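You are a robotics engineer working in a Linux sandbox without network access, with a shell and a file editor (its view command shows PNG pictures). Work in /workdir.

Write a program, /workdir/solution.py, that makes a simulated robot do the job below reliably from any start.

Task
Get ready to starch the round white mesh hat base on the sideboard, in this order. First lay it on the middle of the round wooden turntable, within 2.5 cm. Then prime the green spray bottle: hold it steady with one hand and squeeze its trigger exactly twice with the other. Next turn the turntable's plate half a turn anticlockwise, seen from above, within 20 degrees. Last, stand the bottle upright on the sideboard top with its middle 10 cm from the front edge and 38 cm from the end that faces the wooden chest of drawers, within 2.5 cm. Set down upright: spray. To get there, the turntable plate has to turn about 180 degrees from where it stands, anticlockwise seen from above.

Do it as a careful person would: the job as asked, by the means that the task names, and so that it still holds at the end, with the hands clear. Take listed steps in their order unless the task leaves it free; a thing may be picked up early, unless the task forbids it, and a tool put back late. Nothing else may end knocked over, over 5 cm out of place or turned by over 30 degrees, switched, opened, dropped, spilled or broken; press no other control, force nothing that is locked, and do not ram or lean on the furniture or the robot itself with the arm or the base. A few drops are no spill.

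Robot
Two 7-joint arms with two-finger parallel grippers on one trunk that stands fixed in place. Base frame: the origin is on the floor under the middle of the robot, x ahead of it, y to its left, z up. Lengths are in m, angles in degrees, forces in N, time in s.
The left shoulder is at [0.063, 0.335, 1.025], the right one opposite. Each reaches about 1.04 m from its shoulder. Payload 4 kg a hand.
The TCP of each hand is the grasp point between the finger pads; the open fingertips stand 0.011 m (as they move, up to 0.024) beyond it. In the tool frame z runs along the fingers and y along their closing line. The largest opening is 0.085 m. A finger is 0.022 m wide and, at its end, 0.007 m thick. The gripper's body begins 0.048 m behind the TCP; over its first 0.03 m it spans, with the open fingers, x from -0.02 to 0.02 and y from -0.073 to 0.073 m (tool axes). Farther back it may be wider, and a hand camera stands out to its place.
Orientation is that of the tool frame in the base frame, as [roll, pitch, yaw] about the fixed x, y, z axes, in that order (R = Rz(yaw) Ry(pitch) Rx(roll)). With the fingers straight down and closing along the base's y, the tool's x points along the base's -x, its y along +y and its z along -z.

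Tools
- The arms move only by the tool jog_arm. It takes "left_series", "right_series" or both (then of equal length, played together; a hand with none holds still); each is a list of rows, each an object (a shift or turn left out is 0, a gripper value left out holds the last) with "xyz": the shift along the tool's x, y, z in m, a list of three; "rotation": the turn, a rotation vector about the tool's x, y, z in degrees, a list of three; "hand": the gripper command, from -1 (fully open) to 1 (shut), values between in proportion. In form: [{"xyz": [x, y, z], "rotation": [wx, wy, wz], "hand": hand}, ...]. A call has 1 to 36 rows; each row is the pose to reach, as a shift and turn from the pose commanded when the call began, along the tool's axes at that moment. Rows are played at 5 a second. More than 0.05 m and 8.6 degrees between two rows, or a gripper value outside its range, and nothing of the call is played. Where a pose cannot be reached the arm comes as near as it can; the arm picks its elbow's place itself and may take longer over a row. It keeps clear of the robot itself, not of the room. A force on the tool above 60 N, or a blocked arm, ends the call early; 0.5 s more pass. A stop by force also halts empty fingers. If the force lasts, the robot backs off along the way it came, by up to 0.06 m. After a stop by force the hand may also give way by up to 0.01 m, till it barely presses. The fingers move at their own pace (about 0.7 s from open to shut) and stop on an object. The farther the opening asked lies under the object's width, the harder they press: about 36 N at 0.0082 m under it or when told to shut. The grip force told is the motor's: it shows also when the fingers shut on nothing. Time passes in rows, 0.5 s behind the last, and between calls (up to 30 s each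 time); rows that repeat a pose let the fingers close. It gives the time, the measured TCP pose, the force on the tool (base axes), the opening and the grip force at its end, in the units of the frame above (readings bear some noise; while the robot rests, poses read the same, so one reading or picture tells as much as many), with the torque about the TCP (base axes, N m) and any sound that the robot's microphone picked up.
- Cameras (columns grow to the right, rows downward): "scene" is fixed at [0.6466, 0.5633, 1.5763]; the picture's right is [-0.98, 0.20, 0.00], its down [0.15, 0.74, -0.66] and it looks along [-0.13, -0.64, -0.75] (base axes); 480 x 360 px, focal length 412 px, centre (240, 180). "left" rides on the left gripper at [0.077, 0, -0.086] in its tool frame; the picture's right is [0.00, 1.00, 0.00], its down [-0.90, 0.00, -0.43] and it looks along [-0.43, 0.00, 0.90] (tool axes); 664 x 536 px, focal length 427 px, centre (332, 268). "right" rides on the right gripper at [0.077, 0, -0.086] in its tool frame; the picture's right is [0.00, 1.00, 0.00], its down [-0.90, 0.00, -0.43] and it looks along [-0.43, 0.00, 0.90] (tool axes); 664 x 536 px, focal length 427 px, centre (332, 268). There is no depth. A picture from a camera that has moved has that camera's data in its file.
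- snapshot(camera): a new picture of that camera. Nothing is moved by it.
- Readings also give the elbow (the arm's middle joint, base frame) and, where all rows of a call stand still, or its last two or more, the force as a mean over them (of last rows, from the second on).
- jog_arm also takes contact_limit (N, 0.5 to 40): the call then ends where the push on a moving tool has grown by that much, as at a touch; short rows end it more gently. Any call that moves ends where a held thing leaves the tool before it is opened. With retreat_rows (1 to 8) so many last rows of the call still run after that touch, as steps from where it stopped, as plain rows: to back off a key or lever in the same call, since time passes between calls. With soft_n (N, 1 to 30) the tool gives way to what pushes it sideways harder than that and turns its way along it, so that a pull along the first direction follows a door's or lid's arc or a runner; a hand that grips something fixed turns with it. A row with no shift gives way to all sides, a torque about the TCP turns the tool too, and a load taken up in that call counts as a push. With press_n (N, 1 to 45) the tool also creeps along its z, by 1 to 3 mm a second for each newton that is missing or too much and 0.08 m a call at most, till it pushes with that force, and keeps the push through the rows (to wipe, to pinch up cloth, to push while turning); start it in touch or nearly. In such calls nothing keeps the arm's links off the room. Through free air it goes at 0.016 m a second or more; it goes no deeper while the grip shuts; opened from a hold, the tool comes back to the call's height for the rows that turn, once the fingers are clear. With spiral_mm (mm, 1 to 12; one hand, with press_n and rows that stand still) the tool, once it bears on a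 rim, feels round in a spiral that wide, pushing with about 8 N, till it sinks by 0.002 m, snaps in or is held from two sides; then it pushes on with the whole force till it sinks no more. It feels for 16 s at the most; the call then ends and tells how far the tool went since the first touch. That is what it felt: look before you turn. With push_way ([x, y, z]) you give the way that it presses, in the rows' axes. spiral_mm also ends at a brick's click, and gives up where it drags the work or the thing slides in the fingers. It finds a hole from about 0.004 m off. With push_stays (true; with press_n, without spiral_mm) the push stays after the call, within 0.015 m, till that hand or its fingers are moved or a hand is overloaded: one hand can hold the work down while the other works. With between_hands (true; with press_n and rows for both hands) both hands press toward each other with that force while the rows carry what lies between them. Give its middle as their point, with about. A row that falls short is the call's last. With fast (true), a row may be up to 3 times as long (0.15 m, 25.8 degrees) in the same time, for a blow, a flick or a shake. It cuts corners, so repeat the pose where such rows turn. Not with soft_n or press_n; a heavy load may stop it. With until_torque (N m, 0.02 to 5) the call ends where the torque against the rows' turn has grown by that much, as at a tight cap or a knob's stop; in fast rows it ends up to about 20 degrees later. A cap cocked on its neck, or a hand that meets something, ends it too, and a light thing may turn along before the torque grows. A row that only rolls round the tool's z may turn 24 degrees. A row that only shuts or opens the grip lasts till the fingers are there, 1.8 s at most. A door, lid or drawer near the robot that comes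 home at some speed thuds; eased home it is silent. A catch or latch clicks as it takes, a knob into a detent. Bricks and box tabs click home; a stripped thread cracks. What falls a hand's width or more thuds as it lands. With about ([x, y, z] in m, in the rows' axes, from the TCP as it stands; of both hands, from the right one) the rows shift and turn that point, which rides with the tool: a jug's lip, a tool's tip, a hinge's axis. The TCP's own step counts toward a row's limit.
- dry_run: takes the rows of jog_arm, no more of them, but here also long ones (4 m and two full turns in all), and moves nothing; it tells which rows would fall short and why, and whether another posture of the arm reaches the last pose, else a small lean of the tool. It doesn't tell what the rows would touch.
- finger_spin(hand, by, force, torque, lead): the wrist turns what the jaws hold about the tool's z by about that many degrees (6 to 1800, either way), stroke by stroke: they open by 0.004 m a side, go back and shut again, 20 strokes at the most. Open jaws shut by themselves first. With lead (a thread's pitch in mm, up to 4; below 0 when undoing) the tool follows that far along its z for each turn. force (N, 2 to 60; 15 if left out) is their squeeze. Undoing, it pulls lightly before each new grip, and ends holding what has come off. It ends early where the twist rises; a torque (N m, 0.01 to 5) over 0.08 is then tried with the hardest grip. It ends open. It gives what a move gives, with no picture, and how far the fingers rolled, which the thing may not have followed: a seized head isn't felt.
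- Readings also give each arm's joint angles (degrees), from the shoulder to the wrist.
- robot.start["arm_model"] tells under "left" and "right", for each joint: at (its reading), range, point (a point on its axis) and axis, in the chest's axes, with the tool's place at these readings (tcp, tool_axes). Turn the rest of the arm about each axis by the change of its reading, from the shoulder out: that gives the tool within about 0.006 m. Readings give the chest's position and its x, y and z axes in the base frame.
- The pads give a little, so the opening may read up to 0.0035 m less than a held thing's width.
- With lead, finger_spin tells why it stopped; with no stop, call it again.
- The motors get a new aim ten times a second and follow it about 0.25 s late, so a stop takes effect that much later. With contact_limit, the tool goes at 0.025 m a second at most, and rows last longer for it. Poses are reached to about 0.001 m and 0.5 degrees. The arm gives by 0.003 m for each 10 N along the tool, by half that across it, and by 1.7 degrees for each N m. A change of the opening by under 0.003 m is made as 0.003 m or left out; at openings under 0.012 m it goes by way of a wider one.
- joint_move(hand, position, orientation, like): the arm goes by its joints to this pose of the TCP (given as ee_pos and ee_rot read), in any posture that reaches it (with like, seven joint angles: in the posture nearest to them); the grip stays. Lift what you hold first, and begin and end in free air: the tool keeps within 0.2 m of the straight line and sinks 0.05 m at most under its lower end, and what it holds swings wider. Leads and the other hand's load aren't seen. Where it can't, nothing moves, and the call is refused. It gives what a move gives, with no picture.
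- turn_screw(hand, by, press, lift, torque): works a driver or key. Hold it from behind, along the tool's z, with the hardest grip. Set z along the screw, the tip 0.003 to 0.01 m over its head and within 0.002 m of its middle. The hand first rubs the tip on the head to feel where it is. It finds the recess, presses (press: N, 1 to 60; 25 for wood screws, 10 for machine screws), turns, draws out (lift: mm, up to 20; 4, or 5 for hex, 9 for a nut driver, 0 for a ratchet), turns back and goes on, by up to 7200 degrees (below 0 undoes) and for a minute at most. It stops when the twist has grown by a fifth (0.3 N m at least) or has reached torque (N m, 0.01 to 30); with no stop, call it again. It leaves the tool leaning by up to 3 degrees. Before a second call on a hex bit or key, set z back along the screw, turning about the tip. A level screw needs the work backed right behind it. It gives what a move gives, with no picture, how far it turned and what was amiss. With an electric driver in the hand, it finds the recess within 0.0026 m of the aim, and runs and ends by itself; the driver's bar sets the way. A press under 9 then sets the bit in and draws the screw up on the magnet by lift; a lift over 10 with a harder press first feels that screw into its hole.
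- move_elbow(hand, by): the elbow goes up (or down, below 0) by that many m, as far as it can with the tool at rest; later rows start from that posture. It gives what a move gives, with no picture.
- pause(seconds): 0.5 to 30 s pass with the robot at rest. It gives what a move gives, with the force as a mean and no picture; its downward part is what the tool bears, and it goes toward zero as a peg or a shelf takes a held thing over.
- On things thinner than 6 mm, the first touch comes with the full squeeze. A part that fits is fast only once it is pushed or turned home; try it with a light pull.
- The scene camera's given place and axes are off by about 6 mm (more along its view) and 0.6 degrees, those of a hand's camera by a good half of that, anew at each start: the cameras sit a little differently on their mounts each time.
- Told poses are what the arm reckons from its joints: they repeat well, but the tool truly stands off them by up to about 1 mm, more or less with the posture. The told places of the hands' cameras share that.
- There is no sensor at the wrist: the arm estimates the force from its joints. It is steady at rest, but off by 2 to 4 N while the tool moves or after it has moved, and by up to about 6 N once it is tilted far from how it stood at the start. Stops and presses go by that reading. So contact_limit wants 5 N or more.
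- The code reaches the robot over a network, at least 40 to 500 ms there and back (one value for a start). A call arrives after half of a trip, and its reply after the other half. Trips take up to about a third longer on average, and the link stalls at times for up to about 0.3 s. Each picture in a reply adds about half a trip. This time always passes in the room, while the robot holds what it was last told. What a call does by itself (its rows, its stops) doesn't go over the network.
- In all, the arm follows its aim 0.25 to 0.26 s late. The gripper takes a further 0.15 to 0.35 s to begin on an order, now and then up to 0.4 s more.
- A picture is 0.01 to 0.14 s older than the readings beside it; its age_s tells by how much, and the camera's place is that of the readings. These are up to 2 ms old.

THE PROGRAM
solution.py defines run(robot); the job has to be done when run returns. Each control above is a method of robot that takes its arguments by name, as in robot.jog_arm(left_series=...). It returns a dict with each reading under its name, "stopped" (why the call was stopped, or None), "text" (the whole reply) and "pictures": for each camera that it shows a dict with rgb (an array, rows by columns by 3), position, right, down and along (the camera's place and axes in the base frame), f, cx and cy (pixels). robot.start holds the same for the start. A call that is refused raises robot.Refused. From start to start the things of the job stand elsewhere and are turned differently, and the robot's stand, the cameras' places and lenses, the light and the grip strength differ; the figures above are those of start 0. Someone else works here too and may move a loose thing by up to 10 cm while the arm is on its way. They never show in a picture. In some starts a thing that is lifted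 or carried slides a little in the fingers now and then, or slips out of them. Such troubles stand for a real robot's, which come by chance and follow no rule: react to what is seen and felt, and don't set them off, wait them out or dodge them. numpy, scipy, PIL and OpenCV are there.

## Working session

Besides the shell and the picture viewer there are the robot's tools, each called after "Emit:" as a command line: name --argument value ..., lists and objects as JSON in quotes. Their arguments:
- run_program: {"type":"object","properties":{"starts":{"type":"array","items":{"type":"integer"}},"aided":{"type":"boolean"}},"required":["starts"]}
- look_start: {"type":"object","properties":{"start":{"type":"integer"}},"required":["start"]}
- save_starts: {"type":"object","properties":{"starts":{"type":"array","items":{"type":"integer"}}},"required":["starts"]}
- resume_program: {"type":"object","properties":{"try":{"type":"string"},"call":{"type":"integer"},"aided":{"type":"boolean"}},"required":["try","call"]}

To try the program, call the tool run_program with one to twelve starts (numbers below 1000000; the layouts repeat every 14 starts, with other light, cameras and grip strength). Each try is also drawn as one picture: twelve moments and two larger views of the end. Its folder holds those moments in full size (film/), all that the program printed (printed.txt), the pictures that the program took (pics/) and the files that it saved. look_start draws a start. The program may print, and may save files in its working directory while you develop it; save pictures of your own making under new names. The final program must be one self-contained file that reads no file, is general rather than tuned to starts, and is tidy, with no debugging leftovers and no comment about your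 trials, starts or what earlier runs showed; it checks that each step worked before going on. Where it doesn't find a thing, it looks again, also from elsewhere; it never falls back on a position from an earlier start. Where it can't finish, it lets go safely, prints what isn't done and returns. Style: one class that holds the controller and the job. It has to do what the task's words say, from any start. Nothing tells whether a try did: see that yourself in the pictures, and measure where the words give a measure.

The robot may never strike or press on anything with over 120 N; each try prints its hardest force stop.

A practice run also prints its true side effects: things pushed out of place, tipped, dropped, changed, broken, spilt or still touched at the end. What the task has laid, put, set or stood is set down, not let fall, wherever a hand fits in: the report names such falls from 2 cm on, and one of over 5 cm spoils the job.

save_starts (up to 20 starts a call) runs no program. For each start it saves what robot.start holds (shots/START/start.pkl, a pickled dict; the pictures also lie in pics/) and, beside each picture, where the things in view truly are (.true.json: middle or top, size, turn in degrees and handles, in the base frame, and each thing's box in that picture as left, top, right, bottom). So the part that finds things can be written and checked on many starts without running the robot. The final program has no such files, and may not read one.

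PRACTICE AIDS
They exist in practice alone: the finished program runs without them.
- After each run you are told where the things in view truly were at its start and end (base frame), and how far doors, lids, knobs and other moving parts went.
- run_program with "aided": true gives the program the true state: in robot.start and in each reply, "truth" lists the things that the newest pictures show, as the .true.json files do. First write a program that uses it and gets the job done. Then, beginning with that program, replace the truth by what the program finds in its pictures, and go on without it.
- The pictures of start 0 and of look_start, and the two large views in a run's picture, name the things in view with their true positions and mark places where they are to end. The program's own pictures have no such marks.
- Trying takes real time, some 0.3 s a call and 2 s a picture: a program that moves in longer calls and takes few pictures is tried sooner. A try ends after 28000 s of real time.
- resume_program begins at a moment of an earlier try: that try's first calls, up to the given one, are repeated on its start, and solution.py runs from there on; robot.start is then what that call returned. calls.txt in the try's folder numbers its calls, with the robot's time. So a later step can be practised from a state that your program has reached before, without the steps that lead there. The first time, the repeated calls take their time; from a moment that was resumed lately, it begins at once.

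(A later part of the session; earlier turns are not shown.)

```bash
cd /workdir; ls; ls dev; wc dev/core.py; sed -n 1,420p dev/core.py
```

```text
dev
pics
runs
shots
solution.py
start0
base.py
base2.py
core.py
lg.sh
m.png
mont.py
rect.py
scene0.png
scene1.png
t1.py
t2.py
t3.py
t4.py
t5.py
t6.py
tab.py
tail.py
v1.py
  891  5224 45838 dev/core.py
"""Get a hat base ready for starching.

Lay it on the turntable, prime the spray bottle, turn the plate half a turn and
stand the bottle at its place. Lengths are in m, angles in degrees.

A hand's pose is [x, y, z, tilt_x, tilt_y, spin]: the TCP, the lean of the fingers
from straight down toward +x and +y, and the direction of the hand's camera about
the vertical. The spin is never wrapped, so that it tells how far the wrist is wound.
"""
import itertools

import cv2
import numpy as np
from scipy.ndimage import grey_dilation, grey_opening
from scipy.optimize import minimize
from scipy.spatial.transform import Rotation

# The robot.
HANDS = {"left": 1, "right": -1}
SHOULDER = np.array([0.063, 0.335, 1.025])
WRIST_TO_TCP = 0.31
WRIST_REACH = 0.712
OPEN = 0.0853
TOUCH = 7
ATTEMPTS = 6

# The sideboard, and the bottle's place from its front edge and its end.
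TOP = 0.80
DEPTH = 0.42
SAFE_Z = TOP + 0.30
BOTTLE_PLACE = (0.10, -0.38)

# Round things: radius and height.
PLATE = (0.109, 0.034)
HAT = (0.056, 0.029)
JAR = (0.049, 0.180)
TIMER = (0.030, 0.062)
KNOB = (0.009, 0.058)
KNOB_ORBIT = 0.095
KNOB_OPEN = 0.045
KNOB_CAGE = 0.023

# The hat base is wider than the jaws: the shut fingers of both hands pinch its wall.
PINCH_LEAN = 25
PINCH_HEIGHT = 0.016
PINCH_CLEAR = 0.067
PINCH_TIGHT = 0.047
PINCH_CORNER = (0.011, 0, 0.024)

# The bottle, from the foot of its axis, with x from the nozzle toward the tail.
BOTTLE_MIDDLE = -0.005
BOTTLE_LIFT = 0.010
HEAD_HEIGHT = 0.214
HEAD_OPEN = 0.065
HEAD_GAPS = (0.019, 0.029)
TRIGGER_HEIGHT = 0.162
COLLAR_BACK = 0.0165
TRIGGER_FREE_GAP = 0.064
TRIGGER_HOME_GAP = 0.052

# From where both hands look over the top: x, y, z and the forward lean.
OUTLOOKS = (
    {"left": (0.58, 0.22, 1.20, 32), "right": (0.58, -0.12, 1.20, 32)},
    {"left": (0.56, 0.12, 1.22, 52), "right": (0.56, -0.24, 1.22, 52)},
    {"left": (0.60, 0.32, 1.24, 40), "right": (0.60, -0.02, 1.24, 40)},
    {"left": (0.52, 0.02, 1.24, 34), "right": (0.58, -0.34, 1.24, 40)},
)


class HatStarching:
    """The controller of both arms and the job that they do."""

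    def __init__(self, robot):
        self.robot = robot
        self.reading = robot.start
        self.aim = {hand: np.array([0, 0, 0, 0, 0, -180.0 * side]) for hand, side in HANDS.items()}
        for hand in HANDS:
            self.adopt_pose(hand)
        self.white = {}
        self.bottle_parts = self.bottle_shape()
        self.board = None         # the sideboard's front corner at the chest: x, y, yaw
        self.cloth_edge = None    # how far along the sideboard the pressing board begins
        self.plate = None         # x, y
        self.knob = None          # its direction from the plate's middle
        self.hat = None           # x, y and the height of what it lies on
        self.bottle = None        # x, y, yaw
        self.jar = None
        self.timer = None
        self.grip = None          # the right hand's on the bottle: its heading from the bottle's, and its lean
        self.squeezes = 0

    # ------------------------------------------------------------------ geometry

    @staticmethod
    def turned(vector, angle):
        c, s = np.cos(np.radians(angle)), np.sin(np.radians(angle))
        return np.asarray(vector, float) @ np.array([[c, s], [-s, c]])

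    @staticmethod
    def wrapped(angle):
        return (angle + 180) % 360 - 180

    @staticmethod
    def bearing(vector):
        return np.degrees(np.arctan2(vector[1], vector[0]))

    @staticmethod
    def axes(pose):
        """The tool's axes, as columns, for one pose or for many."""
        pose = np.asarray(pose, float)
        zero = np.zeros_like(pose[..., 0])
        tilt = Rotation.from_rotvec(np.stack([pose[..., 4], -pose[..., 3], zero], -1), degrees=True)
        spin = Rotation.from_rotvec(np.stack([zero, zero, pose[..., 5]], -1), degrees=True)
        return (tilt * spin).as_matrix() * [1, -1, -1]

    def pose_at(self, point, tilt, spin, tool_point=(0, 0, 0)):
        """The pose that brings a point of the tool to a point of the room."""
        pose = np.array([*point, *tilt, spin], float)
        pose[:3] -= self.axes(pose) @ tool_point
        return pose

    def shifted(self, pose, up=0.0, back=0.0):
        """The pose raised, and drawn back along its fingers."""
        pose = pose.copy()
        pose[:3] += [0, 0, up] - back * self.axes(pose)[:, 2]
        return pose

    def within(self, frame, points):
        """Points of the room's plan in a frame (x, y, yaw)."""
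        return self.turned(np.asarray(points)[..., :2] - frame[:2], -frame[2])

    def outside(self, frame, points):
        """Points of a frame (x, y, yaw) in the room's plan."""
        return frame[:2] + self.turned(points, frame[2])

    # -------------------------------------------------------------------- motion

    def adopt_pose(self, hand):
        """Take the measured pose as the one from which the next rows start."""
        axes = Rotation.from_euler("xyz", self.reading[hand + "_ee_rot"], degrees=True).as_matrix()
        lean = np.degrees(np.arccos(np.clip(-axes[2, 2], -1, 1)))
        pose = np.array([*self.reading[hand + "_ee_pos"], *self.turned([lean, 0], self.bearing(axes[:, 2])), 0])
        spin = -self.bearing(self.axes(pose).T @ axes[:, 0])
        pose[5] = self.aim[hand][5] + self.wrapped(spin - self.aim[hand][5])
        self.aim[hand] = pose

    def miss(self, hand):
        return np.linalg.norm(np.array(self.reading[hand + "_ee_pos"]) - self.aim[hand][:3])

    def gap(self, hand):
        return self.reading[hand + "_finger_gap"]

    def rows(self, hand, poses, gaps):
        origin, axes = self.aim[hand][:3], self.axes(self.aim[hand])
        rows = []
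        for pose, gap in zip(poses, gaps):
            turn = Rotation.from_matrix(axes.T @ self.axes(pose)).as_rotvec(degrees=True)
            rows.append({"xyz": ((pose[:3] - origin) @ axes).tolist(), "rotation": turn.tolist()})
            if gap is not None:
                rows[-1]["hand"] = float(np.clip(1 - 2 * gap / OPEN, -1, 1))
        return rows

    def play(self, paths, gaps=None, **options):
        """Play a pose a row for each hand named; tell whether the hands got through."""
        count = len(next(iter(paths.values())))
        gaps = {hand: np.broadcast_to((gaps or {}).get(hand), count) for hand in paths}
        for part in np.array_split(np.arange(count), -(-count // 22)):
            series = {hand + "_series": self.rows(hand, np.asarray(path)[part], gaps[hand][part])
                      for hand, path in paths.items()}
            self.reading = self.robot.jog_arm(**series, **options)
            for hand, path in paths.items():
                self.aim[hand] = np.array(path[part[-1]])
            short = any(key.split()[0] in paths and "out of reach" in key for key in self.reading)
            if self.reading["stopped"] or short or max(map(self.miss, paths)) > 0.012:
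                for hand in paths:
                    self.adopt_pose(hand)
                return False
        return True

    def legs(self, goals, step):
        """Rows in straight legs through the goals, each of which gives a pose for the same hands."""
        paths = {hand: [self.aim[hand]] for hand in goals[0]}
        for goal in goals:
            legs = {hand: (path[-1], goal[hand] - path[-1]) for hand, path in paths.items()}
            size = max(max(np.linalg.norm(leg[:3]) / step, np.linalg.norm(leg[3:5]) / 7.5 + abs(leg[5]) / 8)
                       for _, leg in legs.values())
            count = max(1, int(np.ceil(size)))
            for hand, (start, leg) in legs.items():
                paths[hand] += [start + leg * k / count for k in range(1, count + 1)]
        return {hand: path[1:] for hand, path in paths.items()}

    def move(self, goal, step=0.04, gaps=None, **options):
        return self.play(self.legs([goal], step), gaps, **options)

    def wrist(self, hand, pose):
        """The wrist's place from the shoulder, for one pose or for many."""
        return pose[..., :3] - WRIST_TO_TCP * self.axes(pose)[..., 2] - SHOULDER * [1, HANDS[hand], 1]

    def drawn_in(self, hand, pose):
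        """The pose, drawn toward the shoulder at the same height if it is out of reach."""
        wrist = self.wrist(hand, pose)
        share = np.sqrt(max(WRIST_REACH ** 2 - wrist[2] ** 2, 0.0)) / np.linalg.norm(wrist[:2])
        return pose - max(0.0, 1 - share) * np.array([*wrist[:2], 0, 0, 0, 0])

    def travel(self, goal, gaps=None):
        """Take empty hands up, across above all the things, and down to the goal."""
        def aloft(poses):
            return {hand: self.shifted(poses[hand], up=max(0, SAFE_Z - poses[hand][2])) for hand in goal}

        for _ in range(2):
            paths = self.legs([aloft(self.aim), aloft(goal), goal], 0.03)
            if self.play({hand: [self.drawn_in(hand, pose) for pose in path] for hand, path in paths.items()}, gaps):
                return True
        return False

    def set_gap(self, hand, gap):
        self.play({hand: [self.aim[hand]] * 3}, {hand: gap})

    def park(self, hand):
        self.travel({hand: np.array([0.45, 0.30 * HANDS[hand], 1.18, 25, 0, 0])}, {hand: OPEN})

    # ----------------------------------------------------------------- clearance

    @staticmethod
    def hand_balls(gap):
        """Balls (x, y, z, radius; tool frame) that cover a hand and its wrist."""
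        spread = gap / OPEN
        tip = 0.011 + 0.013 * np.sqrt(max(0.0, 1 - spread ** 2))
        balls = [(0, 0, z, 0.041) for z in np.arange(-0.33, -0.11, 0.03)]
        balls += [(-0.042, 0, -0.103, 0.026), (0.080, 0, -0.101, 0.025)]
        for side in (1, -1):
            balls += [(x, side * (gap / 2 + 0.004), tip - 0.004, 0.005) for x in (-0.007, 0.007)]
            balls += [(x, side * (gap / 2 + 0.006), tip - z, 0.008) for x in (-0.004, 0.004) for z in (0.015, 0.028)]
            balls += [(0, side * (gap / 2 + 0.017), tip - 0.052, 0.018),
                      (0, side * (0.046 + 0.012 * spread), -0.062 - 0.016 * spread, 0.019),
                      (0, side * 0.018, -0.075, 0.024), (0.060, side * 0.027, -0.153, 0.025)]
        return np.array(balls)

    def posts(self, skip):
        """The known things as upright cylinders: x, y, radius and the z of the top."""
        posts = []
        for name, (radius, height) in (("plate", PLATE), ("jar", JAR), ("timer", TIMER)):
            if name not in skip and getattr(self, name) is not None:
                posts.append((*getattr(self, name), radius + 0.001, TOP + height))
        if "knob" not in skip:
            posts.append((*self.knob_point(self.knob)[:2], KNOB[0] + 0.001, TOP + sum(KNOB)))
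        if "hat" not in skip:
            posts.append((*self.hat[:2], HAT[0] + 0.003, self.hat[2] + HAT[1]))
        if "bottle" not in skip:
            posts += [(*self.outside(self.bottle, [x, 0]), radius, TOP + 0.225)
                      for x, radius in ((-0.044, 0.016), (-0.014, 0.027), (0.014, 0.027))]
        return np.array(posts)

    def clearance(self, points, radii, skip):
        """For each row of balls, the least room to the things, the wall and the chest of drawers."""
        def distance(aside, above):
            return np.hypot(np.maximum(aside, 0), np.maximum(above, 0)) + np.minimum(np.maximum(aside, above), 0)

        posts = self.posts(skip)
        aside = np.linalg.norm(points[..., None, :2] - posts[:, :2], axis=-1) - posts[:, 2]
        room = distance(aside, points[..., None, 2] - posts[:, 3]).min(-1)
        inward, along = np.moveaxis(self.within(self.board, points), -1, 0)
        room = np.minimum(room, DEPTH + 0.01 - inward)
        room = np.minimum(room, distance(np.maximum(0.09 - along, -0.05 - inward), points[..., 2] - TOP - 0.27))
        if self.cloth_edge is not None:
            room = np.minimum(room, distance(along - self.cloth_edge, points[..., 2] - TOP - 0.02))
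        return (room - radii).min(-1)

    def hand_room(self, hand, poses, gap, skip=()):
        """For each pose, the hand's clearance; far below zero where the arm does not reach it."""
        poses = np.array(poses)
        axes, balls = self.axes(poses), self.hand_balls(gap)
        points = poses[:, None, :3] + balls[:, :3] @ axes.transpose(0, 2, 1)
        reached = np.linalg.norm(self.wrist(hand, poses), axis=1) < WRIST_REACH
        return np.where(reached, self.clearance(points, balls[:, 3], skip), -1.0)

    @staticmethod
    def ways(start, end, step):
        """Eased ways between two places (x, y, yaw), straight and bent, each with the size of its bend."""
        for bend in itertools.product((0, -0.04, 0.04, -0.09, 0.09), repeat=2):
            corner = (start + end) / 2 + 2 * np.array([*bend, 0])
            length = np.linalg.norm((corner - start)[:2]) + np.linalg.norm((end - corner)[:2])
            count = int(max(length / step, abs(end[2] - start[2]) / 3)) + 3
            t = (1 - np.cos(np.linspace(0, np.pi, count + 1)))[:, None] / 2
            yield np.hypot(*bend), (1 - t) ** 2 * start + 2 * t * (1 - t) * corner + t ** 2 * end

    @staticmethod
    def crowding(room):
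        """The cost of a way with these clearances: none from 25 mm on, 1 at a touch, and rising."""
        lack = np.maximum(0, 1 - np.asarray(room) / 0.025) ** 2
        return 0.7 * lack.max() + 0.3 * lack.mean()

    # -------------------------------------------------------------------- vision

    def photo(self, camera):
        """A new picture, white-balanced on the pale furniture and sorted by colour."""
        view = dict(self.robot.snapshot(camera=camera)["pictures"][camera])
        rgb = cv2.GaussianBlur(view["rgb"].astype(np.float32), (0, 0), 0.8) + 1
        if camera not in self.white:
            pixels = rgb[:330].reshape(-1, 3)
            pale = pixels[(pixels.min(1) > 0.64 * pixels.max(1)) & (pixels.max(1) > 70)]
            self.white[camera] = 3 * np.median(pale / pale.sum(1, keepdims=True), 0)
        rgb /= self.white[camera]
        r, g, b = np.moveaxis(rgb / rgb.sum(2, keepdims=True), 2, 0)
        lit = rgb.max(2) > 25
        orange = lit & (b < 0.17) & (g > 0.26) & (r > g + 0.08)
        view["shade"] = np.log(rgb + 10)
        view["colours"] = {
            "green": (rgb[..., 1] > 14) & (g > 0.40) & (g > r + 0.07),
            "orange": orange,
            "red": lit & (g < 0.25) & (r > 0.48),
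            "wood": lit & ~orange & (r - b > 0.11) & (g > 0.29) & (r > g),
            "pale": (rgb.max(2) > 50) & (r - b < 0.04) & (r - b > -0.09) & (abs(g - 0.333) < 0.025),
            "dark": rgb.max(2) < 60,
        }
        return view

    @staticmethod
    def project(view, points):
        rays = points - view["position"]
        depth = np.maximum(rays @ view["along"], 1e-3)
        return np.stack([view["cx"] - 0.5 + view["f"] * (rays @ view["right"]) / depth,
                         view["cy"] - 0.5 + view["f"] * (rays @ view["down"]) / depth], -1)

    def sample(self, view, image, points, border=cv2.BORDER_CONSTANT):
        """An image of the view, read where a grid of points of the room shows in it."""
        pixels = np.clip(self.project(view, points), -2000, 2000).astype(np.float32)
        return cv2.remap(image.astype(np.float32), pixels, None, cv2.INTER_LINEAR, borderMode=border)

    @staticmethod
    def level_grid(centre, span, z, step):
        offsets = step * np.arange(-round(span / step), round(span / step) + 1)
        x, y = np.meshgrid(centre[0] + offsets, centre[1] + offsets, indexing="ij")
        return np.stack([x, y, np.full_like(x, z)], -1)

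    def edge_field(self, view, grid, step, faint):
        """Over a level grid, twice the direction of the edges as a complex number, near 1 in size if clear."""
        pixels = step * view["f"] / abs(view["position"][2] - grid[0, 0, 2])
        shade = cv2.GaussianBlur(view["shade"], (0, 0), max(0.3, 0.5 * pixels))
        dx, dy = np.gradient(self.sample(view, shade, grid, cv2.BORDER_REPLICATE), axis=(0, 1))
        seen = cv2.erode(self.sample(view, np.ones(shade.shape[:2]), grid), np.ones((3, 3))) > 0.99
        return seen * ((dx + 1j * dy) ** 2).mean(2) / ((dx ** 2 + dy ** 2).mean(2) + faint ** 2)

    def disc_scores(self, view, grid, step, radius, colour):
        """How well a level disc of this size and colour fits at each point of the grid, from 0 to 1."""
        def gathered(image, kernel):
            return cv2.filter2D(image.astype(np.float32), -1, kernel.astype(np.float32),
                                borderType=cv2.BORDER_CONSTANT)

        offsets = self.level_grid((0, 0), radius + 3 * step, 0, step) @ [1, 1j, 0]
        ring = np.exp(-0.5 * ((abs(offsets) - radius) / step) ** 2)
        ring = ring / ring.sum() * np.exp(2j * np.angle(offsets))
        inner = abs(abs(offsets) - 0.72 * radius) < 0.16 * radius
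        edges = self.edge_field(view, grid, step, 0.02)
        outline = gathered(edges.real, ring.real) + gathered(edges.imag, ring.imag)
        filled = gathered(self.sample(view, view["colours"][colour], grid), inner / inner.sum())
        return np.maximum(outline, 0) * np.clip((filled - 0.3) / 0.3, 0, 1)

    def find_disc(self, views, radius, z, colour, near, span, least, step=0.002, orbit=None):
        """The middle of a level disc and how well it fits, or None. With orbit, it lies that far from near."""
        grid = self.level_grid(near, span + radius, z, step)
        away = np.linalg.norm(grid[..., :2] - near[:2], axis=-1)
        allowed = away < span if orbit is None else abs(away - orbit) < 0.008
        scores = [allowed * self.disc_scores(view, grid, step, radius, colour) for view in views]
        joint = cv2.GaussianBlur(sum(score ** 3 for score in scores), (0, 0), 0.003 / step)
        middle = grid[np.unravel_index(joint.argmax(), joint.shape)]
        close = np.linalg.norm(grid - middle, axis=-1) < 0.009
        peaks = np.array([(score * close).max() for score in scores])
        if peaks.max() < least:
            return None
        places = []
        for score, peak in zip(scores, peaks):
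            weight = np.maximum(score * close - 0.8 * peak, 0) + 1e-9 * close
            places.append(np.tensordot(weight, grid[..., :2], 2) / weight.sum())
        return np.average(places, 0, peaks ** 4), peaks.max()

    def find_board(self, views):
        """The corner of the top's front edge and of its end at the chest: the first lines out from the plate."""
        step = 0.002
        grid = self.level_grid(self.plate, 0.40, TOP, step)
        fields = [self.edge_field(view, grid, step, 0.008) for view in views]
        plain = [self.sample(view, cv2.erode(np.uint8(~view["colours"]["dark"]), np.ones((9, 9))), grid)
                 for view in views]

        def lines(yaw, front):
            """For each view, how clear a thin line is at each distance from the plate's middle."""
            inward, along = np.moveaxis(self.within(np.array([*self.plate, yaw]), grid), -1, 0)
            offset, band = (-inward, (along > -0.3) & (along < 0.1)) if front else (along, abs(inward - 0.03) < 0.13)
            band = band & (offset > PLATE[0]) & (offset < 0.32)
            bins = np.round(offset[band] / step).astype(int)
            across = np.exp(-2j * np.radians(yaw)) * (1 if front else -1)
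            profiles = []
            for field, unhidden in zip(fields, plain):
                weight = unhidden[band] if front else field[band] != 0
                agree = np.bincount(bins, (field[band] * across).real * weight)
                profiles.append(np.maximum(agree, 0) / (np.bincount(bins, weight) + 30))
            profiles = np.array(profiles)
            profiles[:, :bins.min()] = profiles[:, [bins.min()]]
            return profiles - grey_opening(profiles, (1, 11), mode="nearest")

        def first(profiles):
            joint = np.sort(grey_dilation(profiles, (1, 7)), 0)[-2:].mean(0)
            strong = np.flatnonzero(joint > max(0.25, 0.65 * joint.max()))
            if len(strong) == 0:
                return None
            window = np.arange(strong[0], min(strong[0] + 11, len(joint)))
            return step * np.average(window, weights=(profiles[:, window] ** 4).sum(0))

        yaw = max(np.arange(-12, 13), key=lambda yaw: sum(lines(yaw, front).max(1).sum() for front in (True, False)))
        front, end = first(lines(yaw, True)), first(lines(yaw, False))
        if front is None or end is None:
            return None
        board = np.array([*(self.plate + self.turned([-front, end], yaw)), yaw])
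        chest = self.level_grid(self.outside(board, [0.2, 0.25]), 0.1, TOP, 0.01)
        wooden = max(self.sample(view, view["colours"]["wood"], chest).mean() for view in views)
        return board if wooden > 0.03 else None

    def find_cloth_edge(self, views):
        """Where along the sideboard the pressing board begins, going by the red cloth on it."""
        grid = self.level_grid(self.outside(self.board, [0.2, -0.6]), 0.3, TOP + 0.02, 0.005)
```

```bash
cd /workdir; cat dev/tail.py; cat dev/lg.sh; cat dev/mont.py; cat dev/t4.py
```

```text
# ---- dev logging
import functools, pickle, time as _time
_LOG = []
def _log(*a): _LOG.append(' '.join(map(str, a)))
class _Spy:
    def __init__(s, robot):
        s.r = robot; s.start = robot.start; s.Refused = robot.Refused; s.T = {t['name']: t for t in robot.start.get('truth', [])}; s.n = 0; s.t = 0; s.pics = []
    def __getattr__(s, name):
        def call(**kw):
            out = getattr(s.r, name)(**kw); s.n += 1; s.t = out.get('time', s.t)
            s.T.update({t['name']: t for t in out.get('truth', [])})
            ex = {k: v for k, v in out.items() if k not in s.start and 'allow' not in k and 'mean force' not in k and k != 'taken'}
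            if out.get('stopped') or ex: _log('      !! call', s.n, name, out.get('stopped'), ex)
            if name == 'snapshot':
                s.pics.append((s.n, kw['camera'], dict(s.T)))
                tr = {t['name']: t for t in out.get('truth', [])}
                txt = ' '.join('%s%s y%s t%s' % (k[0].upper() if k != 'turntable' else 'P', tr[k].get('centre') or tr[k].get('top'), tr[k].get('yaw'), tr[k].get('tilt')) for k in ('buckram hat base', 'starch spray', 'turntable') if k in tr)
                _log('      pic call', s.n, kw['camera'], txt, [tr[k].get('now') for k in ('spray starch bottle trigger', 'turntable plate') if k in tr])
            return out
        return call
def _fmt(v):
    if isinstance(v, dict): return '{%s}' % ','.join(map(str, v)) if 'rgb' not in v else 'view'
    if isinstance(v, (list, tuple)): return '(%s)' % ' '.join(_fmt(x) for x in v)
    if isinstance(v, np.ndarray): return str(np.round(v, 3).tolist()) if v.size < 8 else 'arr%s' % (v.shape,)
    if isinstance(v, (float, np.floating)): return '%.4g' % v
    return str(v)
def _logged(name):
    f = getattr(HatStarching, name)
    @functools.wraps(f)
    def g(self, *a, **k):
        out = f(self, *a, **k)
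        r = self.reading
        extra = ''
        if name in ('play',):
            if out and not VERBOSE: return out
            extra = ' '.join('%s %s F%s g%.4f/%.0f q%s' % (h[0], r[h + '_ee_pos'], r[h + '_wrist_force'], r[h + '_finger_gap'], r[h + '_gripper_force'], np.round(r[h + '_joint angles']).astype(int).tolist()) for h in a[0])
        if name == 'read_views': extra = ' '.join('%s=%s' % (n, _fmt(getattr(self, n))) for n in ('board', 'plate', 'knob', 'hat', 'bottle', 'jar', 'timer', 'cloth_edge'))
        if name == 'find_bottle' and out is not None: extra = _fmt([self.bottle_overlap(v, out) for v in a[0]])
        if name == 'find_disc': extra = 'r=%.3f z=%.3f' % (a[1], a[2])
        _log('[%d %.0fs] %s -> %s %s' % (self.robot.n, self.robot.t, name, _fmt(out), extra))
        return out
    setattr(HatStarching, name, g)
VERBOSE = 1
for _n in [n for n in dir(HatStarching) if n.startswith(('plan_', 'look_at', 'find_', 'reach_', 'carry_', 'take_', 'lead_', 'lay_', 'prime_', 'turn_', 'stand_'))] + ['play', 'read_views', 'squeeze']:
    _logged(_n)
def run(robot):
    spy = _Spy(robot)
    try:
        HatStarching(spy).run()
    finally:
        open('log.txt', 'w').write('\n'.join(_LOG) + '\n')
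        pickle.dump(spy.pics, open('truth.pkl', 'wb'))
#!/bin/bash
# compact log: lg.sh rundir [from-regex] [to-regex]
sed -n "/${2:-.}/,/${3:-ZZZZ}/p" $1/log.txt | grep -v "find_disc\|find_knob\|find_hat\|find_board\|find_cloth" | sed 's/ y-\?[0-9.]* tNone//; s/hand out of reach, approached as far as the arm can/OOR/g; s/ (1 is at the shoulder)//g' | cut -c1-${W:-230}
import sys
from PIL import Image
out=sys.argv[1]; cols=int(sys.argv[2]); sc=float(sys.argv[3]); fs=sys.argv[4:]
ims=[Image.open(f).convert('RGB') for f in fs]
w=max(i.width for i in ims); h=max(i.height for i in ims)
W=Image.new('RGB',(w*cols,h*((len(ims)+cols-1)//cols)))
for j,im in enumerate(ims): W.paste(im,((j%cols)*w,(j//cols)*h))
W.resize((int(W.width*sc),int(W.height*sc)),Image.LANCZOS).save(out)
import pickle,glob,numpy as np,cv2,sys,time
sys.path.insert(0,'/workdir/dev')
from core import *
class Fake:
    def __init__(s,start): s.start=start
    def snapshot(s,camera): return {'pictures':{camera:s.pic}}
fs=sorted(glob.glob('/workdir/runs/*_start1[01]?/survey.pkl'),key=lambda f:f.split('start')[1])
for f in fs:
    d=pickle.load(open(f,'rb')); T=d['T']; r=Fake(d['start']); j=HatStarching(r); V=[]
    for tag,c,p in d['pics']: r.pic=p; V.append(j.photo(c))
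    Q=[]; fd=j.find_disc
    def spy(*a,**k):
        o=fd(*a,**k); Q.append(round(float(o[1]),2) if o else None); return o
    j.find_disc=spy
    t=time.time(); m=j.read_views(V)
    e=lambda a,b: None if a is None else np.round((np.array(a[:2])-np.array(b[:2]))*1000).astype(int).tolist()
    P=np.array(T['turntable']['top'][:2])
    print(f.split('start')[1][:3],m,'%.1fs'%(time.time()-t),'P',e(j.plate,P),'B',e(j.board,P+[-.17,.16]),None if j.board is None else j.board[2],'J',e(j.jar,T['wooden jar lid']['centre']),'T',e(j.timer,T['timer dial']['centre']),'H',e(j.hat,T['buckram hat base']['centre']),'S',e(j.bottle,np.array(T['starch spray']['centre'])+[.0095,0,0]),None if j.bottle is None else (round(j.bottle[2]),[round(j.bottle_overlap(v,j.bottle),2) for v in V]),'K',j.knob and round(j.knob),'C',j.cloth_edge and round(j.cloth_edge,2),Q)
```

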